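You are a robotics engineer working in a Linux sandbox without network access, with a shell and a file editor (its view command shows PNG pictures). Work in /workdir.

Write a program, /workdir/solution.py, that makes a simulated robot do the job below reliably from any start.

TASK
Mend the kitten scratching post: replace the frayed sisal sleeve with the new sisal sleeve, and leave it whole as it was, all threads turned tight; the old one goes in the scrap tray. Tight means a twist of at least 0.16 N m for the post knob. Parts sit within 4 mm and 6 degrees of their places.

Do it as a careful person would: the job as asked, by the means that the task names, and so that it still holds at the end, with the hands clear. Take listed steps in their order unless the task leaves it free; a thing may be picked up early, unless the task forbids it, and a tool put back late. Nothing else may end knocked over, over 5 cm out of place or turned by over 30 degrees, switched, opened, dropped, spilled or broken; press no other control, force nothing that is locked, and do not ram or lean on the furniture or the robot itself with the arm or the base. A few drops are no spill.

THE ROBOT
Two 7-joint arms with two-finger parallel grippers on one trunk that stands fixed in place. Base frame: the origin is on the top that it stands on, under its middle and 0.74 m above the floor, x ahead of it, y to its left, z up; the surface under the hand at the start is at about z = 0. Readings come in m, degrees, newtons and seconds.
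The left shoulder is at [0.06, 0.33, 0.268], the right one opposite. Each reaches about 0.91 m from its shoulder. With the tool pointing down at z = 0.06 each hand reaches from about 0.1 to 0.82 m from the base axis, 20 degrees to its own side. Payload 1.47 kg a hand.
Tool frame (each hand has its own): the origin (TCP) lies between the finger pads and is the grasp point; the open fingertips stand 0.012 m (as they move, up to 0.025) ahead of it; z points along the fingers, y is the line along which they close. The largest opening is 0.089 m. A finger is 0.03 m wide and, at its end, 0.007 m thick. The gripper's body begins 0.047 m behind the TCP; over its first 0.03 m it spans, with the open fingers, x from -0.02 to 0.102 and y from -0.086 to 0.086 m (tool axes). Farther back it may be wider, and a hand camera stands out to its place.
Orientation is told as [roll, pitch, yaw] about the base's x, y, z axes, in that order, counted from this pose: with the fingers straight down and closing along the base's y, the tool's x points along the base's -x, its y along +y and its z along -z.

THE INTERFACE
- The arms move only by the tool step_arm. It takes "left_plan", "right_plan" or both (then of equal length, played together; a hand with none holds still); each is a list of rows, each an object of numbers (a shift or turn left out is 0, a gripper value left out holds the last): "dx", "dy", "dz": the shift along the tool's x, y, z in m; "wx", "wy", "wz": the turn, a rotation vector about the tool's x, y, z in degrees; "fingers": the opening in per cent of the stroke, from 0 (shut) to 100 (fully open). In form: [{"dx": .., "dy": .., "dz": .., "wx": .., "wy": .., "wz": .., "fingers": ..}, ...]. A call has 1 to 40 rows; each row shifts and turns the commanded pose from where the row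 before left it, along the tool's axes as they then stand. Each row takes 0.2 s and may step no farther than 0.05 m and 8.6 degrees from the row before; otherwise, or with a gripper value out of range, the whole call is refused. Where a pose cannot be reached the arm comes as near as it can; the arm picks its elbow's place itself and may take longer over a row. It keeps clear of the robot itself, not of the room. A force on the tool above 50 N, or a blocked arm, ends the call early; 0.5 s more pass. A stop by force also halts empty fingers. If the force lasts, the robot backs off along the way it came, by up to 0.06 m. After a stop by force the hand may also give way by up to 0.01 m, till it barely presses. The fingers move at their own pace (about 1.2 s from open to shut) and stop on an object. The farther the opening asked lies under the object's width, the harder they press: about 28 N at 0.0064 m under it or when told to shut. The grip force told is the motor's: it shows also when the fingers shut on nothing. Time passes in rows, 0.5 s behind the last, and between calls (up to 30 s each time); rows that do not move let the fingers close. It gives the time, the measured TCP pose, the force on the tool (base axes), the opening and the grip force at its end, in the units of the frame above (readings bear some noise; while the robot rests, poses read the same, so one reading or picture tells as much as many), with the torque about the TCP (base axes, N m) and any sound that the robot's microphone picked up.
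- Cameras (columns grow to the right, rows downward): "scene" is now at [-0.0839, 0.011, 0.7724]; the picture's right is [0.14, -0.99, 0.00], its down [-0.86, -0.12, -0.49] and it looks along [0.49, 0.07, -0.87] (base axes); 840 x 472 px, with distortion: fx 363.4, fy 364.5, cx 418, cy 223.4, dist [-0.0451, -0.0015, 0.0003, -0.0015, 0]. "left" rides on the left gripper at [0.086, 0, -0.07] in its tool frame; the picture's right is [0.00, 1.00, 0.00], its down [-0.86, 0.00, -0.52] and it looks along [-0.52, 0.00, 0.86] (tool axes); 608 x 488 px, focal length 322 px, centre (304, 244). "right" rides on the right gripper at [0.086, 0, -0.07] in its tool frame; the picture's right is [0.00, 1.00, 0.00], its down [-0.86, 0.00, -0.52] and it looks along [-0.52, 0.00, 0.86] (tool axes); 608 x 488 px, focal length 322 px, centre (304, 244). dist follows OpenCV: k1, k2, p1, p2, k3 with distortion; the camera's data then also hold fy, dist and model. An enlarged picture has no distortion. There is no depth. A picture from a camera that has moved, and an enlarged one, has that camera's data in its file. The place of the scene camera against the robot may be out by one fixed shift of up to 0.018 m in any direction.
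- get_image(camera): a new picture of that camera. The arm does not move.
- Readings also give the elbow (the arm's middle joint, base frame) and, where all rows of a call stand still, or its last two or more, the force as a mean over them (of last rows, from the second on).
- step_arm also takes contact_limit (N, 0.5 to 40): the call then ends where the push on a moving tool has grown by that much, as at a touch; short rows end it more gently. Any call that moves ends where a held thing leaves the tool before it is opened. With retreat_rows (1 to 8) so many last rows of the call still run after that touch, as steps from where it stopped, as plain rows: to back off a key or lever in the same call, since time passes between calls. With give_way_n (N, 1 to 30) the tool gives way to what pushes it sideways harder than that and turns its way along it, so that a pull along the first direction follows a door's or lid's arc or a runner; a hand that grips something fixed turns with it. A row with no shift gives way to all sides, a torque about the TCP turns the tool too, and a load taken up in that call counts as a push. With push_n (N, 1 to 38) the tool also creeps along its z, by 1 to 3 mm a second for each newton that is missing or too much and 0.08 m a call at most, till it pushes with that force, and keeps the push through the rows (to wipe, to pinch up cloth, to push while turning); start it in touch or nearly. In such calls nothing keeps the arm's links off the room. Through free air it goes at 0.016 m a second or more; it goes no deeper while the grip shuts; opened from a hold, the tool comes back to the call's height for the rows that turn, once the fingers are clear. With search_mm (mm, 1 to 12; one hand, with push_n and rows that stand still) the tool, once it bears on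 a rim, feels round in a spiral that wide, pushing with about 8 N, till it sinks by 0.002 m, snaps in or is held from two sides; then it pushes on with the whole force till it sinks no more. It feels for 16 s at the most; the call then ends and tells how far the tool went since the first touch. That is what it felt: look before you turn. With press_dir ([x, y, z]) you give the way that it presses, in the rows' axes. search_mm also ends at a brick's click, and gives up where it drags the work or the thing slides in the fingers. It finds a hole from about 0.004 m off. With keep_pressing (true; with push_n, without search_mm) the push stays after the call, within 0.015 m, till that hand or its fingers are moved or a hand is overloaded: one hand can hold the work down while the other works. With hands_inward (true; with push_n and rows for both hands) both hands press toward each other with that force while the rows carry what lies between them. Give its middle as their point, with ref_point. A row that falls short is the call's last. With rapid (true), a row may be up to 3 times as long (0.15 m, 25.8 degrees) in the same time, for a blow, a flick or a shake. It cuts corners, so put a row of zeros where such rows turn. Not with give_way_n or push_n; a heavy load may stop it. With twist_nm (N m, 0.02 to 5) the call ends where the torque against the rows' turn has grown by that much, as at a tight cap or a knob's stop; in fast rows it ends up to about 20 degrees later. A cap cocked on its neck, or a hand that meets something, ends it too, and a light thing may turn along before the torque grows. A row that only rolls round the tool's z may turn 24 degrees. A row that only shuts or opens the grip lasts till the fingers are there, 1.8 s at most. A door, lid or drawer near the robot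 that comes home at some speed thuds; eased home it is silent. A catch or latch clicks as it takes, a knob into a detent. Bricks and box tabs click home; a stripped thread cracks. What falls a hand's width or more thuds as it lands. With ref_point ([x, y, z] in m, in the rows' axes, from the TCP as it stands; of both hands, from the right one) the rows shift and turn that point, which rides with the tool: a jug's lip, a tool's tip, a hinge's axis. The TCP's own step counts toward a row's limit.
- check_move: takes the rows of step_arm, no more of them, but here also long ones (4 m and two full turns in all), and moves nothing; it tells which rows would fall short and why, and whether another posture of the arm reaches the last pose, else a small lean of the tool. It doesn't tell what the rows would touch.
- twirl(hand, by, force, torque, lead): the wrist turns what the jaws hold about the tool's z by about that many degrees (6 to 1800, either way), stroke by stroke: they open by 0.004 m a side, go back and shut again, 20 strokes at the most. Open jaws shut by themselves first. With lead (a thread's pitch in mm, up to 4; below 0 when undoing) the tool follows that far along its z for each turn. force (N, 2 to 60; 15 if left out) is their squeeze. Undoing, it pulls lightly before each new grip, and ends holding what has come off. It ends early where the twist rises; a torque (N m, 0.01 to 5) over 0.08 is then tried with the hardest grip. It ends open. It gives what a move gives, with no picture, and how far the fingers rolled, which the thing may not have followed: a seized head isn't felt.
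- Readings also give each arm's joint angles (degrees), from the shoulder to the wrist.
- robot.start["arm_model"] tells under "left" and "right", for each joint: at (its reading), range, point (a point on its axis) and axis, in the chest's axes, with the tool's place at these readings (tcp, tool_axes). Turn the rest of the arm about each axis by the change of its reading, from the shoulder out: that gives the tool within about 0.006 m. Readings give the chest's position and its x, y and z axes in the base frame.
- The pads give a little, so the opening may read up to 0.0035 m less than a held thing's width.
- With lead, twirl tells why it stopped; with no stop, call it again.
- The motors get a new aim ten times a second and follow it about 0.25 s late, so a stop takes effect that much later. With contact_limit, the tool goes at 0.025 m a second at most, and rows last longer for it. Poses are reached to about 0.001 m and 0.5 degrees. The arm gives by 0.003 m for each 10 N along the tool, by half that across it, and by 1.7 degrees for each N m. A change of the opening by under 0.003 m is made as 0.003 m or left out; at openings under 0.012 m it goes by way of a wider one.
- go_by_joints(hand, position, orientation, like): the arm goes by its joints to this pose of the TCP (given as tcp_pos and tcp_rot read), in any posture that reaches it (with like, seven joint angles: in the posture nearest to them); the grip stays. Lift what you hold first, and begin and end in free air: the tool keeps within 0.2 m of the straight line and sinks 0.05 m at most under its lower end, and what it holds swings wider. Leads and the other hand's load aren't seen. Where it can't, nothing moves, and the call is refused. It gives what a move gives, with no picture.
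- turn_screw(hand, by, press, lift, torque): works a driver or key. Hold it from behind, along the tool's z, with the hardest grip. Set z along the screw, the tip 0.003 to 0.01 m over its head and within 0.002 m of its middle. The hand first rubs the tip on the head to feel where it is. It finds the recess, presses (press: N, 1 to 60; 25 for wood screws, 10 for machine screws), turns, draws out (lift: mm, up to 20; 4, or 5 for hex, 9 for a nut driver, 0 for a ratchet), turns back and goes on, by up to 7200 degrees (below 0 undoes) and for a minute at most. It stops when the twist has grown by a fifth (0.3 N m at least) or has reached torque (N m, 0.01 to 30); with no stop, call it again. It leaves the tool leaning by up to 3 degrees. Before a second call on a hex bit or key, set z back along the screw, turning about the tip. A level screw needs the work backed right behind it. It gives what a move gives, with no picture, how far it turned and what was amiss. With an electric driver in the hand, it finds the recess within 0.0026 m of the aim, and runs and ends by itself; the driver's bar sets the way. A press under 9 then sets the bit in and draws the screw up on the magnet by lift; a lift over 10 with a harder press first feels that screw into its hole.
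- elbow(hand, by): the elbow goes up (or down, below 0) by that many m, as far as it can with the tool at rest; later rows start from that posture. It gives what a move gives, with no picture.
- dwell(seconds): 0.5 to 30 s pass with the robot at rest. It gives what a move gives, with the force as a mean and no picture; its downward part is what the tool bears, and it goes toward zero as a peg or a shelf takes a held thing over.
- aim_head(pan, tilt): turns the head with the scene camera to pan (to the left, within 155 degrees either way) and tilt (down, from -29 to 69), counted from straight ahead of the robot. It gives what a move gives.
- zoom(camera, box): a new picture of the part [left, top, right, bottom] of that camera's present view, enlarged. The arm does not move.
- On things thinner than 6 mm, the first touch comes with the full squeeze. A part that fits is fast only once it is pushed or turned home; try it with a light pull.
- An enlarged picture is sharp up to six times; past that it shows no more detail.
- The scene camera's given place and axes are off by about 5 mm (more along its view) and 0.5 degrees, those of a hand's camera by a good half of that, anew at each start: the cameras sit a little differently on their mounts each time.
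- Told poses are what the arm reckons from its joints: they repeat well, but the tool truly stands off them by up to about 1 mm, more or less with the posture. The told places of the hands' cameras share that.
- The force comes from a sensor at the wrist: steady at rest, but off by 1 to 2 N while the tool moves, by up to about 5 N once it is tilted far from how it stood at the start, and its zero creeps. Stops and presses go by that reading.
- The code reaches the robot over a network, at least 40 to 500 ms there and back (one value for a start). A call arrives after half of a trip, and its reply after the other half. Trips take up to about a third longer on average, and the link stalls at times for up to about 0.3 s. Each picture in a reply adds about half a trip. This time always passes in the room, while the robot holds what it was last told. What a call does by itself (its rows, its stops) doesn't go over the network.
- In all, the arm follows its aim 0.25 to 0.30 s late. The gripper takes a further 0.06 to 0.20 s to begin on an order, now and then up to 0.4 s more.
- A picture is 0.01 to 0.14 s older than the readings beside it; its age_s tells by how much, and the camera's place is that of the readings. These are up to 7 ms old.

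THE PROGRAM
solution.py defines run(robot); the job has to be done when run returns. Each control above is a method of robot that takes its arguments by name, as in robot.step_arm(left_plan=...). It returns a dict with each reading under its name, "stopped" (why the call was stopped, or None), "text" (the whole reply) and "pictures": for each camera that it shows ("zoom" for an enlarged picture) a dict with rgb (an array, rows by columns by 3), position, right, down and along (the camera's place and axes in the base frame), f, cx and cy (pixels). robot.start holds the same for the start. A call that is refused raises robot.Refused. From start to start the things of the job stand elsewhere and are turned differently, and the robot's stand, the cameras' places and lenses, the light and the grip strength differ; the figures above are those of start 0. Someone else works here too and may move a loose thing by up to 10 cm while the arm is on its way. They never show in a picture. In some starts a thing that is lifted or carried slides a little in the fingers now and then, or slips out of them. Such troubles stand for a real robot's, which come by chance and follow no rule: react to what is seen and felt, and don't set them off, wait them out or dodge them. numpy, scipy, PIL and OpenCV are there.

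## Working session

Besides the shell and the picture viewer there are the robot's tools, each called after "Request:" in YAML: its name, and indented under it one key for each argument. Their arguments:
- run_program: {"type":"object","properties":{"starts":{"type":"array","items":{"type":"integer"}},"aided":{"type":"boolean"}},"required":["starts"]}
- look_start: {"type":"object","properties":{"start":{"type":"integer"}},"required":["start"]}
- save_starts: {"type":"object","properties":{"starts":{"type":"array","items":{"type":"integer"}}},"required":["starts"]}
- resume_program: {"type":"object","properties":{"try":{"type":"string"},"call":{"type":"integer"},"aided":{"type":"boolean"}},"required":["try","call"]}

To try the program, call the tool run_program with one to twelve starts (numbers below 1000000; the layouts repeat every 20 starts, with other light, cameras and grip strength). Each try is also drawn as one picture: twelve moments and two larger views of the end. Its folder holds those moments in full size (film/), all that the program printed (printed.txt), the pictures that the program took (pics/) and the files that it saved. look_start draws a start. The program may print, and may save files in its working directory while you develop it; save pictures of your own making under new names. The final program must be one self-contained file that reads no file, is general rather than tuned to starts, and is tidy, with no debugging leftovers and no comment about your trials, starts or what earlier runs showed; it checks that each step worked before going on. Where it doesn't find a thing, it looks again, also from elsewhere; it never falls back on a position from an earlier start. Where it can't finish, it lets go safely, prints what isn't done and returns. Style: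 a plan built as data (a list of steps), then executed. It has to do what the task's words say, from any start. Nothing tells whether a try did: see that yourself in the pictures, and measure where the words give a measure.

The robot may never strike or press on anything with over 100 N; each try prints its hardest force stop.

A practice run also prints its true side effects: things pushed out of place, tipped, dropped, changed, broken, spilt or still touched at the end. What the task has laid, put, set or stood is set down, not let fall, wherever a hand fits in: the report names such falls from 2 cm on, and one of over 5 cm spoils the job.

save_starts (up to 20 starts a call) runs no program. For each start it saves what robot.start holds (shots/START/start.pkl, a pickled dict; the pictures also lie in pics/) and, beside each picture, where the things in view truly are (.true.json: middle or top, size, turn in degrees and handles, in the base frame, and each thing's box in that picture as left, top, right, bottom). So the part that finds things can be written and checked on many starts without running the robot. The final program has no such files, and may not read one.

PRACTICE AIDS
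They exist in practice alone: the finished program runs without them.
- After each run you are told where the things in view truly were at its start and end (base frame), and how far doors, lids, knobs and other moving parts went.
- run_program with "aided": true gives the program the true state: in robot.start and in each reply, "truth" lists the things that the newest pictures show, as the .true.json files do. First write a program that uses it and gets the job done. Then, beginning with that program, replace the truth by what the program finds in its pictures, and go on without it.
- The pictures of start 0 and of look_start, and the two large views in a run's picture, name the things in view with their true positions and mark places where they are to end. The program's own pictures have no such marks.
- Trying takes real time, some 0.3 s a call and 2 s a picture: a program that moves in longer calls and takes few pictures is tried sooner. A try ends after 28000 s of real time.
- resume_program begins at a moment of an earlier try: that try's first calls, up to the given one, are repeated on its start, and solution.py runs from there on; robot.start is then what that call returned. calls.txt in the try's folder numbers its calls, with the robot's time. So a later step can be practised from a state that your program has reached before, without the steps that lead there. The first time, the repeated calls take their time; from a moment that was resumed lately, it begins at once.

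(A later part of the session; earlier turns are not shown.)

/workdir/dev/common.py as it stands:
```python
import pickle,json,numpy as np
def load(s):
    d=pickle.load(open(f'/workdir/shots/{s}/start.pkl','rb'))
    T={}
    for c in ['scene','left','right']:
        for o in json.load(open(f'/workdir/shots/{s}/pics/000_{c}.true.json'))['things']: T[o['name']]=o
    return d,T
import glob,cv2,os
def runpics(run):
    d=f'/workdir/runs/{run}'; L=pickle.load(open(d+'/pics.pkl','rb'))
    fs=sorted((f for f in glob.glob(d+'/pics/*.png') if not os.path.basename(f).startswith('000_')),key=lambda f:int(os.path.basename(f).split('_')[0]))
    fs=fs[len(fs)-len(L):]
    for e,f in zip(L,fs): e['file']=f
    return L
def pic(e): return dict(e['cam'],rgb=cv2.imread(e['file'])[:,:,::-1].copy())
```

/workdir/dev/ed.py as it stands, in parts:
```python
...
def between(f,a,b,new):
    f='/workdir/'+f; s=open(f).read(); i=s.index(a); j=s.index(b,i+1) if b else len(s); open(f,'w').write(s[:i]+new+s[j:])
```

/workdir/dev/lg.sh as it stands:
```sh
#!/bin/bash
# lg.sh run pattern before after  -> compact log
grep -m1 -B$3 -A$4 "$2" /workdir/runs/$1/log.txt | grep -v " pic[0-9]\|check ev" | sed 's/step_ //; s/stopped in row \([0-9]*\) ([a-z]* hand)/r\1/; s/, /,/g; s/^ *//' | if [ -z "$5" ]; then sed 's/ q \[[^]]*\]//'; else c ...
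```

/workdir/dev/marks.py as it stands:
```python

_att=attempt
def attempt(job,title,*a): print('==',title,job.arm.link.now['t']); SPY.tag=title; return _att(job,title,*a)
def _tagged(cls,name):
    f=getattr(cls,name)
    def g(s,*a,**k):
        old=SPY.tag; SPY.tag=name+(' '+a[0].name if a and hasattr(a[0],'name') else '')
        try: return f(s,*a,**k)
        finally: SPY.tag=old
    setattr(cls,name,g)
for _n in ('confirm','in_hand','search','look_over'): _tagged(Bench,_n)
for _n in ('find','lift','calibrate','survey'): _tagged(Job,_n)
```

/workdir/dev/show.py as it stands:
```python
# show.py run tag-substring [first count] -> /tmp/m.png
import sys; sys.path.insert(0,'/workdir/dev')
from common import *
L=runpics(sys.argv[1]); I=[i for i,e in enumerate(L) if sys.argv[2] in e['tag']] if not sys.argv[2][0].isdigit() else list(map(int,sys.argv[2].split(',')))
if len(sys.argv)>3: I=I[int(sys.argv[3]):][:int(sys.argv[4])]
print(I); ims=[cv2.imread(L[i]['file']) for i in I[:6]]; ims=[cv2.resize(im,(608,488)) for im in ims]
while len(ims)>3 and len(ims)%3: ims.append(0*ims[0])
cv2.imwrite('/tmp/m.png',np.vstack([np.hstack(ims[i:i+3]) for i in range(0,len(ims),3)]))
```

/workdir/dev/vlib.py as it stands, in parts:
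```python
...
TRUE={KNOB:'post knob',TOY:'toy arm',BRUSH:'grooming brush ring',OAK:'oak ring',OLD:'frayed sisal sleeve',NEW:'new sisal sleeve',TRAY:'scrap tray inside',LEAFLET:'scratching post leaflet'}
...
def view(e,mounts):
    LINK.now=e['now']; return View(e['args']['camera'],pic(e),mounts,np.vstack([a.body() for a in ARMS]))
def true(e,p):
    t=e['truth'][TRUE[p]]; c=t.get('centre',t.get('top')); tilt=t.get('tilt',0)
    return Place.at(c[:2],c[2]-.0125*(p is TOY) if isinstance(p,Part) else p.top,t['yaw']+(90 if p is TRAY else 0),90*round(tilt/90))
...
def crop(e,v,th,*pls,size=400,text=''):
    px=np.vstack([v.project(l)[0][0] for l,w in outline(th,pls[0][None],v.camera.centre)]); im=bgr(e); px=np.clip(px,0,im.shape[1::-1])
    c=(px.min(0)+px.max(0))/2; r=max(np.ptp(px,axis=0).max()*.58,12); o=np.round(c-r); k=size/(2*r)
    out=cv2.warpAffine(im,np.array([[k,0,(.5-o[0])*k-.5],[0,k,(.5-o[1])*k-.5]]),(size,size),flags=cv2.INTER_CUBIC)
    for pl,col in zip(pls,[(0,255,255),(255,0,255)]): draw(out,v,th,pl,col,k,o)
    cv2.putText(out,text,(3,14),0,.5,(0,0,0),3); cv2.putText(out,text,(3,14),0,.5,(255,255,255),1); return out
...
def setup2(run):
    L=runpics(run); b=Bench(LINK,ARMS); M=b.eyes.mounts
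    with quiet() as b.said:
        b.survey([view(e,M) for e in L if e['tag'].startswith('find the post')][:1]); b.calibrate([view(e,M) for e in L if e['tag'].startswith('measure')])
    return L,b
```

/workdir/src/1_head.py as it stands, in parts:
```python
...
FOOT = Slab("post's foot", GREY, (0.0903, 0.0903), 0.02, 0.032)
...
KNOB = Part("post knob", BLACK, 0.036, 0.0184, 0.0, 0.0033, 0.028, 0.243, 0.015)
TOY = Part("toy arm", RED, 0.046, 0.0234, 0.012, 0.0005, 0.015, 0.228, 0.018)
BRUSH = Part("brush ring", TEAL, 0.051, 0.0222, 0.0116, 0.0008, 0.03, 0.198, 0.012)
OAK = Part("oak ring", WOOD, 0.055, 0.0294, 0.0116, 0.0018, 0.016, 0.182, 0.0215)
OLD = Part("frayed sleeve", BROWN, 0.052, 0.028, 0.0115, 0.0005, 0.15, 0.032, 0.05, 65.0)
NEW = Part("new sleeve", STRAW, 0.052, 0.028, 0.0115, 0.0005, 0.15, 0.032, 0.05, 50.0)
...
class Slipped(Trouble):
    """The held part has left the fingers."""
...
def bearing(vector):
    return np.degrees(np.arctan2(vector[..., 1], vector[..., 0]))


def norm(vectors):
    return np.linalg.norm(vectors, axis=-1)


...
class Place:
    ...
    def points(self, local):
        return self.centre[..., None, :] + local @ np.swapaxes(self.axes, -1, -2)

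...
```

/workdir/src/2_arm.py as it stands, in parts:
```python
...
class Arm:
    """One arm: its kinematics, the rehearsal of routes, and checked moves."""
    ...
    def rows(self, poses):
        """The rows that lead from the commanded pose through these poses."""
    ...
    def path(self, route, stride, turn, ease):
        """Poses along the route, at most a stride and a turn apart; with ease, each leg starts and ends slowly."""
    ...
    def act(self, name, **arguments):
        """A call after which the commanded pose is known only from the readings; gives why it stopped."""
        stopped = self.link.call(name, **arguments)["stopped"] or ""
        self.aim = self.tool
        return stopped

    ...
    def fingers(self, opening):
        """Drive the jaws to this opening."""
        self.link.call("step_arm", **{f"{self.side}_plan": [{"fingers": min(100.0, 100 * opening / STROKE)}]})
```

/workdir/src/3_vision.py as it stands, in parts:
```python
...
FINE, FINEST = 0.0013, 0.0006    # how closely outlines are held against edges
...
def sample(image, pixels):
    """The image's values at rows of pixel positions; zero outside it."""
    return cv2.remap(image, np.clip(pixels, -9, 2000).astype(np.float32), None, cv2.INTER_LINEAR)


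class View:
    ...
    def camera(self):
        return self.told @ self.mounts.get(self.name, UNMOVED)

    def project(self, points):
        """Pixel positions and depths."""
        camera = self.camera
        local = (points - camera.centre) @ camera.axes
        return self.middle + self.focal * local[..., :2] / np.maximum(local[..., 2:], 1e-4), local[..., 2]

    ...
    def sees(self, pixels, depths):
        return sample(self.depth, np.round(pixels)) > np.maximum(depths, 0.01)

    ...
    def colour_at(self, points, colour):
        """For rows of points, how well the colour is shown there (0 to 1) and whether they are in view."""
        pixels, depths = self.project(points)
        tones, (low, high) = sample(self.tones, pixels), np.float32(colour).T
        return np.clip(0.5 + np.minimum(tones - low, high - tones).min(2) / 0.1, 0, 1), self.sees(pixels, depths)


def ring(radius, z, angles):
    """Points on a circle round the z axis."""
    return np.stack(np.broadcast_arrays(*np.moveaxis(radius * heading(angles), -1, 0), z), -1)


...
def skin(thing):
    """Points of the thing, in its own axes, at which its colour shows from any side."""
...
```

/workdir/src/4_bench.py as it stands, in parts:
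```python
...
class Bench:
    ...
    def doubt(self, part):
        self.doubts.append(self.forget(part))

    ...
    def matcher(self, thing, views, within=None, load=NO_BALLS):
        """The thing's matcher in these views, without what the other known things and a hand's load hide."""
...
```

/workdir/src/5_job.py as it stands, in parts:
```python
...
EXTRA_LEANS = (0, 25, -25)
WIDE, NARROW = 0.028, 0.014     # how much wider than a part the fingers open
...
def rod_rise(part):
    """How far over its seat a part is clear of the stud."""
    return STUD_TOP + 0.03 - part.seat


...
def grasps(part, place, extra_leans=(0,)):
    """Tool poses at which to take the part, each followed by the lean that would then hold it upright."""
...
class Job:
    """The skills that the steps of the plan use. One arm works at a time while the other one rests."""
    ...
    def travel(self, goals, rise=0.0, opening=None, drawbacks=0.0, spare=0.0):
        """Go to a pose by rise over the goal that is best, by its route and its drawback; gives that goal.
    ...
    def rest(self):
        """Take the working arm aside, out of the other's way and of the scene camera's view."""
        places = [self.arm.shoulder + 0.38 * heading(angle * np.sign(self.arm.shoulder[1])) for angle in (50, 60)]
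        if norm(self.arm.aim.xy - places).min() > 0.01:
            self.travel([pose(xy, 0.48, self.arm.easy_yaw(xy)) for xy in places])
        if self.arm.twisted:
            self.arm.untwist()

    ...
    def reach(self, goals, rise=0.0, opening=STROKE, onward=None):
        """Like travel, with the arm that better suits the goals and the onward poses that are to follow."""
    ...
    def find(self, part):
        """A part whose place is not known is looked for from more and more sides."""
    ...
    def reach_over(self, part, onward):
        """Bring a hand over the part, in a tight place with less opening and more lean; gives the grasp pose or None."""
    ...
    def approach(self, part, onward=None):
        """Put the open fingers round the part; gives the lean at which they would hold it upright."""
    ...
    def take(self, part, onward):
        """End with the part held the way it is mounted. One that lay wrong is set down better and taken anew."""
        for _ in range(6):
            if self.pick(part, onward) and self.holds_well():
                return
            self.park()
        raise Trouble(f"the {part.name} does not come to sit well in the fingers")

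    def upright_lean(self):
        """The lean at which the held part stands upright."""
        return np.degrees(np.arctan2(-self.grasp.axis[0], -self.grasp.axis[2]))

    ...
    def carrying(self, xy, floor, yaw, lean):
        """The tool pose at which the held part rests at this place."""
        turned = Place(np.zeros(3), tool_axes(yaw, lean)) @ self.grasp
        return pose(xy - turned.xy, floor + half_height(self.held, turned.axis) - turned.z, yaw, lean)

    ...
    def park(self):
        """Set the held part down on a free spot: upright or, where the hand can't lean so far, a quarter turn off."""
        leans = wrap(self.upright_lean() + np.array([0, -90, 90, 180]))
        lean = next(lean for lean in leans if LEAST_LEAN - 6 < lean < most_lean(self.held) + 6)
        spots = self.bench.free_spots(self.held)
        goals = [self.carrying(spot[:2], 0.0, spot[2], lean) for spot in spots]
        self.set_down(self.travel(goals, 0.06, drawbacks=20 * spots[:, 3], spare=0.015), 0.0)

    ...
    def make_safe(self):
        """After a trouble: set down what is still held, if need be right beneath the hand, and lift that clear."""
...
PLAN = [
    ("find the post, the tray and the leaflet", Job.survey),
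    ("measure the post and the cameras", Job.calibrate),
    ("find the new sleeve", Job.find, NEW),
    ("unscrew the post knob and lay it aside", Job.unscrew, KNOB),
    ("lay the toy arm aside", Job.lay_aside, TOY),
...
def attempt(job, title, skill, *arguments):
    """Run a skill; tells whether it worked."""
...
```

```bash
cd /workdir && cat > /tmp/e6.py <<'EOF'
import sys; sys.path.insert(0,'/workdir/dev')
from ed import *
H,A,V,B,J='src/1_head.py','src/2_arm.py','src/3_vision.py','src/4_bench.py','src/5_job.py'
between(J,"    def reach_over(","    def approach(",'''    def reach_over(self, part, onward):
        """Bring a hand over the part, in a tight place with less opening and more lean; gives the grasp pose or None."""
        on_post = part in self.bench.stack
        for margin, leans in ((WIDE, (0,)), (NARROW, (0,)), (NARROW, EXTRA_LEANS)):
            if leans is EXTRA_LEANS:
                self.rest()
            goals = grasps(part, self.bench.places[part], (0,) if on_post else leans)[:, :5]
            try:
                return self.reach(goals, rod_rise(part) if on_post else 0.075, part.width + margin, onward)
            except NoWay:
                continue
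        print('  NOWAY', part.name)  # DEV
        self.bench.doubt(part)
        return None

''')
EOF
python3 /tmp/e6.py; cat > dev/droploop.py <<'EOF'

# drop loop (dev): carry each part to over the post, drop it on the way, recover it
_mv=Arm.move; _arm=[None]
def _move(s,*route,**k):
    j,_arm[0]=_arm[0],None
    if j:
        P=s.path(route,.03,8.,True); P=P[:1+int(min(_RNG.uniform(.1,1.4),1)*len(P))]
        for i in range(0,len(P),40): s.act('step_arm',**{s.side+'_plan':s.rows(P[i:i+40])})
        s.fingers(j.held.width+.008); s.fingers(j.held.width-.009); print('  DROP',j.held.name,np.round(s.aim.centre,3)); raise Slipped('dropped on purpose')
    return _mv(s,*route,**k)
Arm.move=_move
_TN={KNOB:'post knob',TOY:'toy arm',BRUSH:'grooming brush ring',OAK:'oak ring',OLD:'frayed sisal sleeve',NEW:'new sisal sleeve'}
def _tru(p): t=SPY.T[_TN[p]]; return t['centre'],t['yaw'],t.get('tilt')
def _drop(job,part):
    job.take(part,None); xy=job.bench.places[FOOT].xy+_RNG.normal(0,.004,2); _arm[0]=job
    try: job.travel([job.carrying(xy,part.seat,y,job.upright_lean()) for y in range(0,360,30)],rod_rise(part))
    except Slipped: job.make_safe()
    finally: _arm[0]=None
def _recover(job,part):
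    job.find(part); print('  LAY',part.name,*_tru(part)); job.take(part,None); print('  GOT',part.name,*_tru(part)); job.park()
def _do(job,*step,n=3):
    for _ in range(n):
        if attempt(job,*step): return True
        attempt(job,'let go safely',Job.make_safe)
def run(robot):
    global _RNG
    _RNG=np.random.default_rng(int(np.asarray(robot.start['pictures']['scene']['rgb'],int).sum())+_SEED)
    job=Job(robot); lost=[]
    for step in PLAN[:7]:
        if not _do(job,*step): return
    for parts,after in _ROUNDS:
        for part in parts:
            if part in lost: continue
            if not(_do(job,'drop '+part.name,_drop,part) and _do(job,'recover '+part.name,_recover,part,n=2)): lost.append(part); print('LOST',part.name,*_tru(part))
        for i in after:
            if PLAN[i][2] not in lost: _do(job,*PLAN[i])
_SEED=0
_ROUNDS=[((KNOB,TOY,BRUSH,OAK,OLD),[7]),((NEW,),[8]),((KNOB,TOY,BRUSH,OAK),[])]
EOF
dev/build.sh dev dev/marks.py dev/droploop.py
```

```text
(no output)
```

Request:
run_program:
  starts: [4,7,11,19]
  aided: true

```text
start 4: the program ran to its end; ended at 590 s after 613 calls; force stops 0; side effects: claw knob on the floor; picture: runs/018_start4/film.png
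truly, at the start (base frame, m): new sisal sleeve middle [0.217, 0.283, 0.085], turned -155.0 degrees; oak ring middle [0.29, 0.07, 0.19], turned -90.0 degrees; grooming brush ring middle [0.29, 0.07, 0.213], turned -90.0 degrees; toy arm middle [0.29, 0.07, 0.248], turned -90.0 degrees; post knob middle [0.29, 0.07, 0.257], turned -90.0 degrees; frayed sisal sleeve middle [0.29, 0.07, 0.107], turned -90.0 degrees; scrap tray inside top [0.29, -0.128, 0.014], turned -90.0 degrees
truly, at the end (base frame, m): new sisal sleeve middle [0.217, 0.283, 0.085], turned -155.0 degrees; oak ring middle [0.291, -0.256, 0.008], turned -162.0 degrees; grooming brush ring middle [0.431, -0.075, 0.015], turned 72.0 degrees; toy arm middle [0.487, 0.33, 0.02], turned 0.0 degrees; post knob middle [0.037, -1.75, -0.722], turned 7.0 degrees; frayed sisal sleeve middle [0.29, 0.07, 0.107], turned -90.0 degrees; scrap tray inside top [0.29, -0.128, 0.014], turned -90.0 degrees
 the right arm has no clear way
drop brush ring: the right arm has no clear way
LOST brush ring [0.431, -0.075, 0.015] 72.0 0
drop oak ring: the right arm has no clear way
drop oak ring: the right arm has no clear way
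drop oak ring: the right arm has no clear way
LOST oak ring [0.291, -0.256, 0.008] -162.0 0
drop frayed sleeve: the right arm has no clear way
drop frayed sleeve: the right arm has no clear way
drop frayed sleeve: the right arm has no clear way
LOST frayed sleeve [0.29, 0.07, 0.107] -90.0 0
drop new sleeve: the right arm has no clear way
drop new sleeve: the right arm has no clear way
drop new sleeve: the right arm has no clear way
LOST new sleeve [0.217, 0.283, 0.085] -155.0 0 real 1114 s

start 7: the program ran to its end; ended at 2022 s after 877 calls; force stops 0; side effects: none; picture: runs/018_start7/film.png
truly, at the start (base frame, m): new sisal sleeve middle [0.21, 0.293, 0.085], turned 123.0 degrees; oak ring middle [0.29, 0.12, 0.19], turned -90.0 degrees; grooming brush ring middle [0.29, 0.12, 0.213], turned -90.0 degrees; toy arm middle [0.29, 0.12, 0.248], turned -90.0 degrees; post knob middle [0.29, 0.12, 0.257], turned -90.0 degrees; frayed sisal sleeve middle [0.29, 0.12, 0.107], turned -90.0 degrees; scrap tray inside top [0.29, -0.078, 0.014], turned -90.0 degrees; scrap tray middle [0.29, -0.078, 0.026], turned -90.0 degrees; scratching post leaflet middle [0.575, 0.168, 0.133], turned -99.0 degrees; kitten post foot middle [0.29, 0.12, 0.133], turned -90.0 degrees
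truly, at the end (base frame, m): new sisal sleeve middle [0.21, 0.293, 0.085], turned 123.0 degrees; oak ring middle [0.451, 0.09, 0.021], turned -45.0 degrees; grooming brush ring middle [0.519, 0.266, 0.026], turned 40.0 degrees; toy arm middle [0.496, 0.121, 0.02], turned -78.0 degrees; post knob middle [0.424, 0.121, 0.014], turned -157.0 degrees; frayed sisal sleeve middle [0.431, 0.225, 0.075], turned -77.0 degrees; scrap tray inside top [0.29, -0.078, 0.014], turned -90.0 degrees; scrap tray middle [0.29, -0.078, 0.026], turned -90.0 degrees
 -90.0 0
recover frayed sleeve: the frayed sleeve did not stay where it was put
recover frayed sleeve: the right arm stopped in row 7 (right hand): the arm was blocked (arm near the robot's body); the commanded pose is now the measured one
LOST frayed sleeve [0.431, 0.225, 0.075] -77.0 0
drop new sleeve: the right arm fell short of its pose
drop new sleeve: the right arm fell short of its pose
drop new sleeve: the right arm fell short of its pose
LOST new sleeve [0.21, 0.293, 0.085] 123.0 0
drop post knob: the right arm fell short of its pose
drop post knob: the right arm fell short of its pose
drop post knob: the right arm fell short of its pose
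LOST post knob [0.424, 0.121, 0.014] -157.0 0 real 2292 s

start 11: the program ran to its end; ended at 2078 s after 883 calls; force stops 1, the hardest at 62 N; side effects: claw knob on the floor; claw arm is still touched; picture: runs/018_start11/film.png
truly, at the start (base frame, m): new sisal sleeve middle [0.313, 0.255, 0.085], turned 99.0 degrees; oak ring middle [0.29, 0.07, 0.19], turned -90.0 degrees; grooming brush ring middle [0.29, 0.07, 0.213], turned -90.0 degrees; toy arm middle [0.29, 0.07, 0.248], turned -90.0 degrees; post knob middle [0.29, 0.07, 0.257], turned -90.0 degrees; frayed sisal sleeve middle [0.29, 0.07, 0.107], turned -90.0 degrees; scrap tray inside top [0.29, -0.128, 0.014], turned -90.0 degrees; scratching post leaflet middle [0.549, 0.009, 0.133], turned -96.0 degrees
truly, at the end (base frame, m): new sisal sleeve middle [0.29, 0.071, 0.107], turned -123.0 degrees; oak ring middle [0.305, 0.077, 0.254], turned -135.0 degrees; grooming brush ring middle [0.432, 0.286, 0.015], turned -139.0 degrees; toy arm middle [0.299, 0.074, 0.251], turned 8.0 degrees; post knob middle [0.163, -1.463, -0.726], turned 114.0 degrees; frayed sisal sleeve middle [0.29, -0.128, 0.04], turned -89.0 degrees; scrap tray inside top [0.29, -0.128, 0.014], turned -90.0 degrees; scratching post leaflet middle [0.549, 0.009, 0.133], turned -96.0 degrees; kitten post foot middle [0.29, 0.07, 0.133], turned -90.0 degrees; mending board middle [0.29, 0.07, 0.005], turned -90.0 degrees; scrap tray middle [0.29, -0.128, 0.026], turned -90.0 degrees
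m fell short of its pose
drop post knob: the fingers do not get round the post knob
drop post knob: the fingers do not get round the post knob
LOST post knob [0.163, -1.463, -0.726] 114.0 180
recover toy arm: neither arm has a clear way
recover toy arm: neither arm has a clear way
LOST toy arm [0.298, 0.074, 0.252] -3.0 27
recover brush ring: the brush ring did not come to rest at the right height
recover oak ring: the fingers do not get round the oak ring
recover oak ring: the right arm stopped in row 38 (right hand): the force on the tool passed its limit at 62 N (the readings are from after the stop); the commanded pose is now the measured one
LOST oak ring [0.305, 0.077, 0.254] -135.0 39 real 2279 s

start 19: the program ran to its end; ended at 3013 s after 1035 calls; force stops 0; side effects: claw knob on the floor; picture: runs/018_start19/film.png
truly, at the start (base frame, m): new sisal sleeve middle [0.334, 0.324, 0.085], turned -17.0 degrees; oak ring middle [0.29, 0.07, 0.19], turned -90.0 degrees; grooming brush ring middle [0.29, 0.07, 0.213], turned -90.0 degrees; toy arm middle [0.29, 0.07, 0.248], turned -90.0 degrees; post knob middle [0.29, 0.07, 0.257], turned -90.0 degrees; frayed sisal sleeve middle [0.29, 0.07, 0.107], turned -90.0 degrees; scrap tray inside top [0.29, -0.128, 0.014], turned -90.0 degrees; kitten post foot middle [0.29, 0.07, 0.133], turned -90.0 degrees; scratching post leaflet middle [0.569, 0.111, 0.133], turned -108.0 degrees
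truly, at the end (base frame, m): new sisal sleeve middle [0.334, 0.324, 0.085], turned -17.0 degrees; oak ring middle [0.29, -0.255, 0.008], turned 174.0 degrees; grooming brush ring middle [0.432, -0.285, 0.015], turned 134.0 degrees; toy arm middle [0.296, 0.063, 0.253], turned -141.0 degrees; post knob middle [-0.235, -1.125, -0.726], turned 52.0 degrees; frayed sisal sleeve middle [0.29, 0.069, 0.107], turned -109.0 degrees; scrap tray inside top [0.29, -0.128, 0.014], turned -90.0 degrees
 fingers do not get round the oak ring
LOST oak ring [0.29, -0.255, 0.008] 174.0 0
drop frayed sleeve: the fingers do not get round the frayed sleeve
drop frayed sleeve: the fingers do not get round the frayed sleeve
drop frayed sleeve: the frayed sleeve is nowhere to be seen
LOST frayed sleeve [0.29, 0.069, 0.107] -109.0 0
drop new sleeve: the left arm has no clear way
drop new sleeve: the left arm has no clear way
drop new sleeve: the left arm has no clear way
LOST new sleeve [0.334, 0.324, 0.085] -17.0 0
drop brush ring: the left arm has no clear way
drop brush ring: the left arm has no clear way
drop brush ring: the left arm has no clear way
LOST brush ring [0.432, -0.285, 0.015] 134.0 0 real 3081 s
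```

```bash
cd /workdir
cat > dev/ev.sh <<'EOF'
#!/bin/bash
for r in "$@"; do echo "## $r"; grep -v "^   #\|^      T\|^==\|^  [a-z]" /workdir/runs/$r/log.txt | sed 's/^  //; s/  */ /g; s/\b0\././g; s/, /,/g; s/^\(drop\|recover\) [a-z]* [a-z]*: /!/; s/^\(LAY\|GOT\|NOWAY\) [a-z]* [a-z]*/\1/; s/the //g' | cut -c1-70 | uniq -c | sed 's/^ *1 //; s/^ *//' | awk '/^DROP/{printf "\n"} {printf "%s; ",$0}' | cut -c1-420; echo; done
EOF
chmod +x dev/ev.sh; dev/ev.sh 018_start4 018_start7 018_start11 018_start19
```

```text
## 018_start4
!right arm stopped in row 16 (right hand): arm was blocked (arm near r; 2 !post knob is nowhere to be seen; LOST post knob [.037,-1.75,-.722] 7.0 90; 3 !right arm has no clear way; LOST toy arm [.487,.33,.02] .0 0; 3 !right arm has no clear way; LOST brush ring [.431,-.075,.015] 72.0 0; 3 !right arm has no clear way; LOST oak ring [.291,-.256,.008] -162.0 0; 3 !right arm has no clear way; LOST frayed sleeve [.29,.07,

## 018_start7
lay toy arm aside: part has left fingers; !right arm stopped in row 32 (right hand): arm was blocked (arm near r; 
DROP post knob [.392 .268 .276]; LAY [.436,.301,.014] 54.0 180; GOT [.445,.298,.076] 113.0 0; 5 NOWAY; !fingers do not get round toy arm; 5 NOWAY; !fingers do not get round toy arm; 3 NOWAY; !neither arm has a clear way; LOST toy arm [.494,.122,.02] -74.0 0; 
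DROP brush ring [.397 .213 .278]; LAY [.519,.266,.026] 40.0 90; 5 NOWAY; !fingers do not get round brush ring; LAY [.519,.266,.026] 40.0 90; 4 NOWAY; !fingers do not get round brush ring; LOST brush ring [.519,.266,.026] 40.0 90; 
DROP oak ring [.291 .118 .317]; LAY [.29,.12,.19] -89.0 0; !fingers do not hold oak ring; let go safely: left arm fell short of its pose; LAY [.29,.12,.19] -90.0 0; NOWAY; !fingers do not get round oak ring; LOST oak ring [.29,.12,.19] -90.0 0; 
DROP frayed sleeve [.282 .123 .411]; LAY [.29,.121,.107] -99.0 0; GOT [.29,.12,.351] -99.0 0; !frayed sleeve did not stay where it was put; LAY [.431,.225,.075] -77.0 0; NOWAY; !right arm stopped in row 7 (right hand): arm was blocked (arm near ro; LOST frayed sleeve [.431,.225,.075] -77.0 0; 3 !right arm fell short of its pose; LOST new sleeve [.21,.293,.085] 123.0 0; 3 !right arm fell short of its pose; LOST post k

## 018_start11
NOWAY; !right arm fell short of its pose; 3 NOWAY; !fingers do not get round post knob; 4 NOWAY; !fingers do not get round post knob; LOST post knob [.163,-1.463,-.726] 114.0 180; 
DROP toy arm [ .307 -.237 .252]; LAY [.396,-.387,.02] -5.0 0; GOT [.396,-.387,.09] -5.0 0; 
DROP brush ring [.387 .116 .319]; LAY [.426,.205,.015] 131.0 0; GOT [.425,.206,.084] 132.0 0; 
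DROP oak ring [.411 .296 .216]; LAY [.445,.282,.008] -132.0 0; GOT [.445,.283,.086] -131.0 0; 
DROP frayed sleeve [.29 .071 .412]; LAY [.29,.07,.107] -90.0 0; GOT [.29,.069,.35] -90.0 0; 
DROP new sleeve [.313 .255 .273]; LAY [.302,.166,.058] 136.0 72; GOT [.431,.284,.137] -109.0 180; 
DROP toy arm [.292 .073 .31 ]; LAY [.298,.074,.252] -3.0 27; !neither arm has a clear way; LAY [.298,.074,.252] -3.0 27; !neither arm has a clear way; LOST toy arm [.298,.074,.252] -3.0 27; 
DROP brush ring [.424 .136 .301]; LAY [.466,.29,.026] 44.0 90; 3 NOWAY; !brush ring did not come to rest at right height; LAY [.43,.21,.026] 90.0 90; GOT [.669,.331,.084] 173.0 180; 
DROP oak ring [.29 .063 .316]; LAY [.302,.074,.257] -148.0 33; 2 NOWAY; !fingers do not get round oak ring; LAY [.302,.074,.257] -148.0 33; NOWAY; !right arm stopped in row 38 (right hand): force on tool passed its li; LOST oak ring [.305,.077,.254] -135.0 39; 

## 018_start19
5 NOWAY; !fingers do not get round post knob; !right arm fell short of its pose; 3 NOWAY; !fingers do not get round post knob; LOST post knob [-.235,-1.125,-.726] 52.0 180; 
DROP toy arm [.293 .071 .312]; LAY [.3,.07,.253] -151.0 27; !neither arm has a clear way; LAY [.3,.07,.253] -151.0 27; !neither arm has a clear way; LOST toy arm [.3,.07,.253] -151.0 27; 
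DROP brush ring [.291 .069 .313]; LAY [.369,.03,.058] 100.0 90; GOT [.501,-.301,.084] -108.0 0; 3 NOWAY; !fingers do not get round oak ring; NOWAY; !fingers do not get round oak ring; 2 NOWAY; !fingers do not get round oak ring; LOST oak ring [.29,-.255,.008] 174.0 0; !fingers do not get round frayed sleeve; 3 NOWAY; !fingers do not get round frayed sleeve; 3 NOWAY; !frayed sleeve is nowhere to be seen; LOST frayed s
```

```bash
cd /workdir && dev/lg.sh 018_start4 "== drop post knob" 0 16 | cut -c1-170; grep -n "T post knob" runs/018_start4/log.txt | tail -5; grep -n "== " runs/018_start4/log.txt | sed -n 4,9p;  grep -n "T post knob" runs/018_start11/log.txt | tail -4;  grep -n "T post knob" runs/018_start19/log.txt | tail -4
```

```text
== drop post knob 453.3
#126 l t462.0 [0.2464,0.6579,0.4837] [0.2,0.2,-119.6] F [-0.2,-0.1,0.1] w 0.0683 0.1 
#127 check right hand would fall short: row 7,8,9,10 (row 7: the arm would meet the robot's body; short by 0.034 m and 13.0 degrees; another posture of the ar
#128 check right hand would fall short: row 6,7,8,9 (row 6: the arm would meet the robot's body; short by 0.099 m and 32.0 degrees; another posture of the arm
#130 r t472.9 [-0.1126,-0.026,0.2908] [-0.3,-25.1,45.3] F [0.0,0.1,0.1] w 0.0499 0.0  heard: thud,thud,thud
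T post knob [0.037,-1.75,-0.722] 7.0 90
#131 r t474.8 [-0.1103,-0.0236,0.1043] [-0.1,-25.0,45.4] F [0.0,0.1,-0.1] w 0.0499 0.0 
confirm post knob 0.09 [-0.1266 -0.0427  0.014 ] 0 1.6
hole 0.02 facing 0.81
#133 check right hand would fall short: row 3,4 (row 3: the arm would meet the robot's body; short by 0.101 m and 0.0 degrees; another posture of the arm reache
#134 check right hand would fall short: row 3,4,5 (row 3: the arm would meet the robot's body; short by 0.011 m and 0.0 degrees; another posture of the arm rea
#135 check right hand would fall short: row 3 (row 3: the arm would meet the robot's body; short by 0.011 m and 0.0 degrees; another posture of the arm reaches t
#136 check right hand would fall short: row 3,4,5,6 (row 3: the arm would meet the robot's body; short by 0.101 m and 0.0 degrees; another posture of the arm 
73:      T post knob [0.29, 0.07, 0.293] 30.0 1
77:      T post knob [0.29, 0.07, 0.292] 30.0 1
79:      T post knob [0.307, -0.621, 0.464] 130.0 1
200:      T post knob [0.037, -1.75, -0.722] 7.0 90
364:LOST post knob [0.037, -1.75, -0.722] 7.0 90
55:== unscrew the post knob and lay it aside 80.9
105:== lay the toy arm aside 338.6
135:== lay the brush ring aside 375.6
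164:== lay the oak ring aside 413.8
193:== drop post knob 453.3
212:== let go safely 481.6
143:      T post knob [0.305, -0.621, 0.462] 129.0 1
145:      T post knob [0.306, -0.622, 0.462] 129.0 1
147:      T post knob [0.163, -1.463, -0.726] 114.0 180
518:LOST post knob [0.163, -1.463, -0.726] 114.0 180
73:      T post knob [0.29, 0.07, 0.292] 30.0 1
78:      T post knob [0.305, -0.622, 0.462] 130.0 1
109:      T post knob [-0.235, -1.125, -0.726] 52.0 180
597:LOST post knob [-0.235, -1.125, -0.726] 52.0 180
```

```bash
cd /workdir && sed -n 78,104p runs/018_start4/log.txt | grep -v "pic[0-9]" | sed 's/step_ //; s/, /,/g; s/^ *//' | cut -c1-170
```

```text
#54 r t297.2 [0.3064,-0.6205,0.4797] [0.0,0.2,130.4] F [-0.3,0.3,-0.1] w 0.0378 26.9 q [-40,-12,-8,87,-2,104,2] 
T post knob [0.307,-0.621,0.464] 130.0 1
#55 check every row is in reach
#56 l t302.4 [0.2902,0.1306,0.3601] [0.0,20.0,-120.4] F [-0.2,0.3,0.0] w 0.0889 0.0 q [8,-36,33,123,-1,90,95] 
#58 check every row is in reach
#59 l t307.0 [0.2907,0.0105,0.3596] [-0.2,20.0,179.7] F [-0.2,0.2,-0.2] w 0.0889 0.1 q [25,-30,30,124,-2,70,53] 
search post knob 0.16 [-0.1111 -0.0246  0.018 ] 90 -5.0
#61 check every row is in reach
#62 l t313.9 [0.2894,0.2913,0.3594] [0.3,19.7,-89.9] F [0.1,-0.1,-0.1] w 0.0889 0.0 q [-4,-46,20,132,-5,96,99] 
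recheck 0.22 0.28 0.1 2.7 3.7 | 11.7 -1.0 -0.4
search post knob 0.22 [0.3117 0.0474 0.05  ] 90 99.4
#64 check every row is in reach
#65 l t322.5 [0.2905,-0.1497,0.3602] [0.2,20.0,120.0] F [-0.3,0.4,0.0] w 0.0889 0.1 q [37,-6,26,108,2,58,3] 
recheck 0.19 0.26 -0.4 4.0 1.5 | -0.9 -3.8 -1.6
search post knob 0.19 [0.3144 0.0241 0.05  ] 90 99.8
#67 check every row is in reach
#68 l t329.6 [0.5098,0.0702,0.3601] [0.2,20.0,150.1] F [-0.5,0.4,-0.1] w 0.0889 0.1 q [21,-8,8,110,2,57,-1] 
search post knob 0.12 [0.4584 0.3275 0.018 ] 90 156.9
#70 check every row is in reach
#71 l t338.6 [0.0694,0.0698,0.3605] [0.1,19.9,0.1] F [-0.3,-0.1,0.1] w 0.0889 0.0 q [65,-39,3,130,20,97,-112] 
search post knob 0.32 [-0.1059 -0.0191  0.014 ] 0 0.1
```

```bash
cd /workdir; f(){ grep -m1 -B$3 -A$4 "$2" runs/$1/log.txt | grep -v " pic[0-9]\|^      T\|^  over" | sed 's/step_ //; s/, /,/g; s/^ *//; s/ F \[[^]]*\]//; s/hand would fall short//; s/the //g' | cut -c1-150; echo; }; f 018_start7 "recover frayed sleeve: the right arm stopped" 6 10; f 018_start7 "recover oak ring: the fingers do not hold" 9 5;  f 018_start7 "did not stay where" 6 0; f 018_start19 "drop oak ring: the fingers" 100 0 | grep -v "^#" | head -20
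```

```text
#843 r t2002.8 [-0.0489,-0.0985,0.1] [0.3,24.9,-175.5] w 0.066 0.0 q [62,-52,74,157,32,61,96]  stops so far: 1
recheck 0.16 0.23 -1.6 1.6 1.8 | -5.5 1.6 -2.4
confirm frayed sleeve 0.08 [ 0.0046 -0.1072  0.026 ] 90 93.6
#845 check every row is in reach
#846 r t2006.6 [-0.049,-0.0983,0.2465] [-0.3,24.9,-175.4] w 0.0888 0.0 q [65,-60,52,144,18,84,90] stopped in row 7 (right hand): arm was blocked (arm 
recover frayed sleeve: right arm stopped in row 7 (right hand): arm was blocked (arm near robot's body); commanded pose is now measured one
== let go safely 2006.6
#847 r t2007.4 [-0.0489,-0.0986,0.2458] [-0.2,24.9,-175.4] w 0.0888 0.0 q [65,-60,52,144,18,84,90]  stops so far: 2
LOST frayed sleeve [0.431,0.225,0.075] -77.0 0
== drop new sleeve 2007.4
#848 check right : row 2,3 (row 2: arm would meet robot's body; short by 0.142 m and 0.0 degrees; another posture of arm reache
#849 check right : row 2,3 (row 2: arm would meet robot's body; short by 0.142 m and 0.0 degrees; another posture of arm reache
#850 check every row is in reach
#851 r t2009.1 [-0.0384,-0.1019,0.2517] [0.4,24.9,-175.7] w 0.0888 0.1 q [65,-60,50,144,17,85,89]  stops so far: 2
drop new sleeve: right arm fell short of its pose
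== let go safely 2009.1

#666 l t1559.9 [0.2896,0.1201,0.3202] [0.1,0.1,179.6] w 0.0828 0.1 q [28,-34,11,132,6,82,36]  stops so far: 1
#667 l t1564.8 [0.2897,0.1204,0.2149] [0.1,0.1,179.6] w 0.0828 0.1 q [28,-32,13,148,8,64,35]  stops so far: 1
#668 l t1567.0 [0.2911,0.1192,0.2213] [-0.1,0.4,179.6] w 0.0456 0.0 q [28,-32,13,147,7,65,36] stopped in row 1 (left hand): held thing left tool stops
recover oak ring: fingers do not hold oak ring
== let go safely 1567.0
#669 l t1568.4 [0.291,0.1193,0.2211] [-0.1,0.4,179.6] w 0.0756 0.0 q [28,-32,13,147,7,64,36]  stops so far: 1
#670 l t1570.8 [0.2906,0.1196,0.2939] [-0.1,0.4,179.7] w 0.0756 0.2 q [27,-34,12,136,6,77,35]  stops so far: 1
let go safely: left arm fell short of its pose
== recover oak ring 1570.8

#780 l t1821.9 [0.4313,0.225,0.1236] [0.0,-65.1,-120.1] w 0.066 0.0 q [-6,26,-5,116,45,93,27]  stops so far: 1
#781 l t1824.1 [0.4312,0.2251,0.1858] [0.1,-65.0,-120.1] w 0.066 0.0 q [-6,18,-5,116,44,99,32]  stops so far: 1
recheck 0.20 0.22 -1.3 -2.2 -0.8 | -5.9 2.1 -1.0
confirm frayed sleeve 0.18 [0.4301 0.227  0.075 ] 0 -118.1
recover frayed sleeve: frayed sleeve did not stay where it was put

recheck 0.76 0.81 -0.7 0.0 0.2 | 0.0 0.4 -0.0
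GOT brush ring [0.501,-0.301,0.084] -108.0 0
confirm brush ring 0.36 [ 0.4317 -0.2843  0.015 ] 0 145.5
== drop oak ring 1627.5
NOWAY oak ring
recheck 0.30 0.31 -0.7 -1.3 3.4 | -5.0 4.2 0.9
search oak ring 0.3 [ 0.2908 -0.2583  0.0342] 43 141.2
search oak ring 0.25 [0.2469 0.6844 0.0275] 90 87.6
recheck 0.22 0.23 -0.3 1.8 -4.5 | 3.4 1.8 0.1
search oak ring 0.22 [0.1881 0.0182 0.0275] 90 85.2
search oak ring 0.2 [0.5129 0.4213 0.0275] 90 84.2
search oak ring 0.27 [ 0.0295 -0.2171  0.0275] 90 85.6
NOWAY oak ring
recheck 0.28 0.34 0.9 2.0 -11.3 | -3.8 0.5 -8.4
search oak ring 0.28 [ 0.2871 -0.2576  0.0342] 43 21.6
search oak ring 0.16 [0.0375 0.1404 0.0275] 90 55.6
recheck 0.22 0.24 0.7 -0.3 -1.2 | 2.5 -2.1 -0.3
search oak ring 0.22 [ 0.4254 -0.0934  0.0275] 90 97.9
recheck 0.19 0.25 2.8 4.9 16.4 | 5.2 4.2 -4.9
search oak ring 0.19 [0.4962 0.1959 0.054 ] 90 76.0
```

```bash
cd /workdir && cat > /tmp/t8.py <<'EOF'
exec(open('/workdir/dev/vlib.py').read())
L,b=setup2('018_start7'); M=b.eyes.mounts
I=[i for i,e in enumerate(L) if e['tag'] in('find frayed sleeve','confirm frayed sleeve') and e['n']>781][:5]
row=[]
for i in I:
    e=L[i]; v=view(e,M); T=true(e,OLD); f,s=v.colour_at(T[None].points(skin(OLD)),OLD.colour)
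    row.append(crop(e,v,OLD,T,size=330,text='%.2f col %.2f'%(matcher(OLD,[v])(T[None],FINE)[0],(f*s).sum()/s.sum())))
    print(np.round(np.median(sample(v.tones,v.project(T[None].points(skin(OLD)))[0])[0],0),2))
cv2.imwrite('/tmp/m.png',np.hstack(row))
EOF
OMP_NUM_THREADS=1 python3 /tmp/t8.py; grep -A60 "did not stay where" runs/018_start7/log.txt | grep "search" | grep -v pic
```

```text
[0. 0. 0.]
[ 4.86  0.22 -0.37]
[ 4.94  0.23 -0.41]
[ 4.58  0.2  -0.33]
[ 3.77  0.22 -0.36]
  search frayed sleeve 0.23 [0.1125 0.1524 0.026 ] 90 13.9
  search frayed sleeve 0.25 [0.1082 0.1377 0.026 ] 90 0.3
  search frayed sleeve 0.21 [ 0.2675 -0.4932  0.026 ] 90 89.9
  search frayed sleeve 0.33 [0.4289 0.2251 0.075 ] 0 -1.9
  search frayed sleeve 0.25 [0.0994 0.1181 0.026 ] 90 2.8
  search frayed sleeve 0.24 [0.1072 0.1284 0.026 ] 90 -1.0
  search frayed sleeve 0.23 [ 0.2127 -0.4932  0.026 ] 90 89.8
  search frayed sleeve 0.21 [0.1041 0.1732 0.026 ] 90 8.7
  search frayed sleeve 0.23 [0.0979 0.1723 0.026 ] 90 6.0
```

View /tmp/m.png

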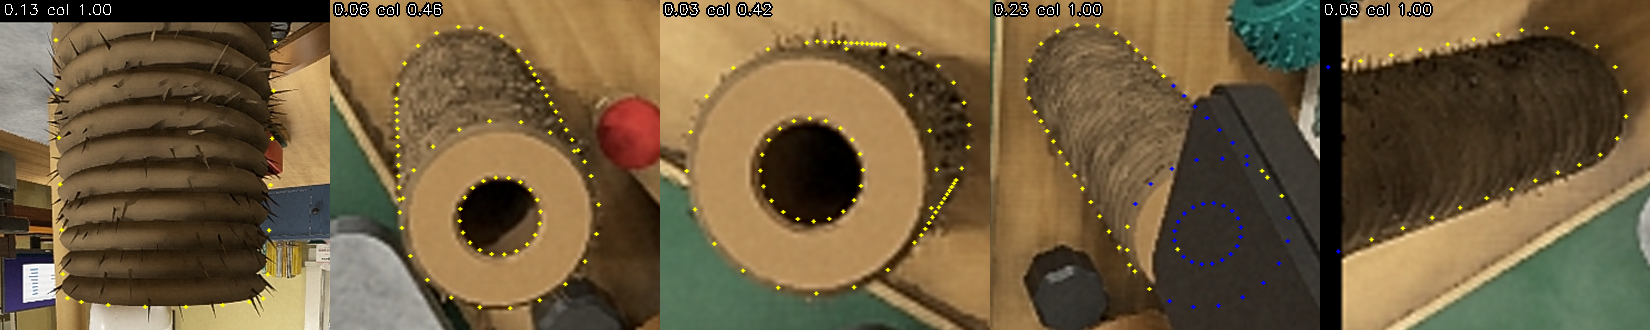

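```bash
cd /workdir && cat > /tmp/t9.py <<'EOF'
exec(open('/workdir/dev/vlib.py').read())
D={}
for run in sorted(glob.glob('/workdir/runs/01[5678]*')):
    L=runpics(os.path.basename(run))
    for e in L:
        if e['args']['camera']=='scene' or not e['tag'].startswith(('find','measure','confirm')): continue
        v=None
        for p in (OLD,NEW):
            if TRUE[p] not in e['seen'] or e['truth'][TRUE[p]].get('tilt',0)>2: continue
            v=v or view(e,{}); T=true(e,p); s=v.camera.centre-T.centre
            if norm(s[:2])>.12:
                pts=T.centre+ring(.027,np.linspace(-.05,.03,40),bearing(s)+np.arange(40)*37%80-40); px,d=v.project(pts[None])
                if v.sees(px,d).all(): D.setdefault(p.name,[]).append(np.median(sample(v.tones,px)[0],0))
            if p is NEW and T.z<.1:
                px,d=v.project((T.centre+ring(.02,.075,np.arange(0,360,20)))[None])
                if v.sees(px,d).all(): D.setdefault('end',[]).append(np.median(sample(v.tones,px)[0],0))
for k,x in D.items(): print(k,len(x),np.round(np.percentile(x,[2,10,50,90,98],axis=0).T,2).tolist())
EOF
OMP_NUM_THREADS=1 python3 /tmp/t9.py
```

```text
new sleeve 238 [[4.03, 4.22, 4.62, 4.84, 5.15], [0.14, 0.19, 0.23, 0.29, 0.71], [-0.63, -0.6, -0.55, -0.48, -0.31]]
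end 204 [[4.37, 4.61, 4.85, 5.06, 5.14], [0.12, 0.2, 0.26, 0.3, 0.32], [-0.47, -0.46, -0.42, -0.38, -0.34]]
frayed sleeve 237 [[3.73, 3.91, 4.2, 4.39, 4.65], [0.19, 0.2, 0.22, 0.25, 0.27], [-0.45, -0.43, -0.38, -0.34, -0.32]]
```

```bash
cd /workdir && grep -n "T scratching\|MOVED" runs/018_start*/log.txt | grep -v "over leaflet.* -*[0-9]\.[0-9] -*[0-9]\.[0-9] -*[0-9]\.[0-9] MOVED\|over scrap" | cut -c1-130 | head -20; python3 dev/show.py 018_start7 "find brush" 0 3
```

```text
runs/018_start11/log.txt:113:  over leaflet 0.19 0.33 -14.2 -1.8 0.6 MOVED
runs/018_start7/log.txt:168:  over leaflet -0.03 0.35 -120.2 -69.6 3.2 MOVED
runs/018_start7/log.txt:327:      T scratching post leaflet [0.631, 0.164, 0.133] -93.0 0
runs/018_start7/log.txt:1096:  over leaflet 0.25 0.39 -13.2 1.0 0.3 MOVED
[115, 116, 117]
```

View /tmp/m.png

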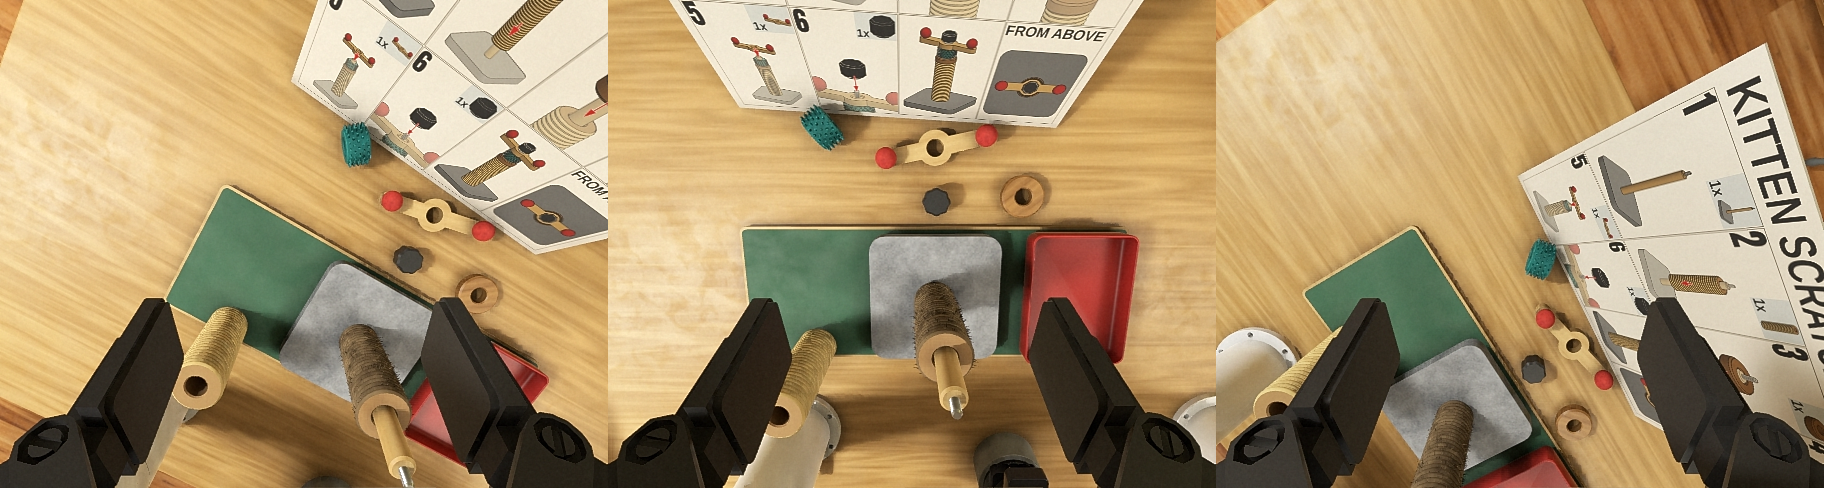

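```bash
cd /workdir && grep -n "over leaflet\|^==" runs/018_start7/log.txt | head -22 | cut -c1-70 | paste -s -d'|'; sed -n 318,328p runs/018_start7/log.txt | grep -v "pic[0-9]\|check" | cut -c1-200; grep -n "pic[0-9]" runs/018_start7/log.txt | awk -F: '$1>160 && $1<168' | cut -c1-80; python3 - <<'EOF'
import pickle
L=pickle.load(open('/workdir/runs/018_start7/pics.pkl','rb')); print([(i,e['n'],e['truth']['scratching post leaflet']['centre'][0]) for i,e in enumerate(L[:80]) if 'scratching post leaflet' in e['seen']])
EOF
```

```text
1:== find the post, the tray and the leaflet 0.0|12:== measure the post and the cameras 16.0|15:  over leaflet 0.26 0.26 -1.1 0.3 0.0 |46:== find the new sleeve 67.9|58:== unscrew the post knob and lay it aside 94.7|63:  over leaflet -0.06 0.25 -32.0 -80.8 -3.9 |109:== lay the toy arm aside 346.1|114:  over leaflet -0.08 0.22 -30.4 -81.5 -4.5 |126:== let go safely 364.2|129:== lay the toy arm aside 366.4|142:  over leaflet -0.08 0.23 -32.7 -80.3 -3.6 |163:== lay the brush ring aside 416.9|168:  over leaflet -0.03 0.35 -120.2 -69.6 3.2 MOVED|186:== lay the oak ring aside 450.4|191:  over leaflet 0.38 0.38 0.0 0.1 -0.0 |209:== drop post knob 485.6|251:== let go safely 529.4|253:== drop post knob 530.2|404:== recover post knob 673.0|508:== drop toy arm 792.9|557:== let go safely 896.1|559:== drop toy arm 897.1
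   #242 step_ l t586.5 [0.4629, 0.349, 0.0259] [-0.1, 59.7, 135.6] F [-2.6, 0.0, -0.7] w 0.064 0.0 q [73, -69, -113, 158, 14, -5, -115]  stops so far: 1
   #244 step_ l t588.4 [0.4628, 0.3489, 0.0261] [-0.2, 59.7, 135.5] F [-2.7, 0.0, -0.7] w 0.0367 26.1 q [73, -69, -113, 158, 14, -5, -115]  stops so far: 1
      T oak ring [0.432, 0.0, 0.008] -53.0 0
      T grooming brush ring [0.43, 0.241, 0.015] -75.0 0
      T toy arm [0.494, 0.122, 0.02] -74.0 0
      T post knob [0.474, 0.339, 0.014] -32.0 180
      T frayed sisal sleeve [0.29, 0.121, 0.107] -89.0 0
      T scratching post leaflet [0.631, 0.164, 0.133] -93.0 0
161:   #113 pic35 {'camera': 'left'} confirm toy arm
166:   #116 pic36 {'camera': 'scene'} look_over
167:   #117 pic37 {'camera': 'left'} look_over
[(5, 14, 0.575), (6, 17, 0.575), (9, 28, 0.575), (10, 31, 0.575), (12, 40, 0.575), (13, 43, 0.575), (14, 46, 0.575), (15, 47, 0.575), (16, 53, 0.575), (17, 55, 0.575), (18, 60, 0.575), (19, 63, 0.575), (54, 245, 0.631), (55, 247, 0.631), (56, 254, 0.631), (57, 257, 0.631), (58, 260, 0.631), (59, 262, 0.631), (60, 264, 0.631), (61, 272, 0.631), (62, 275, 0.631), (63, 278, 0.631), (64, 280, 0.631), (65, 282, 0.631), (66, 291, 0.631), (67, 294, 0.631), (68, 297, 0.631), (69, 300, 0.631), (70, 303, 0.631), (71, 305, 0.631), (72, 307, 0.631), (73, 314, 0.631), (74, 319, 0.631), (75, 322, 0.631), (76, 324, 0.631), (77, 326, 0.631), (78, 333, 0.631), (79, 336, 0.631)]
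```

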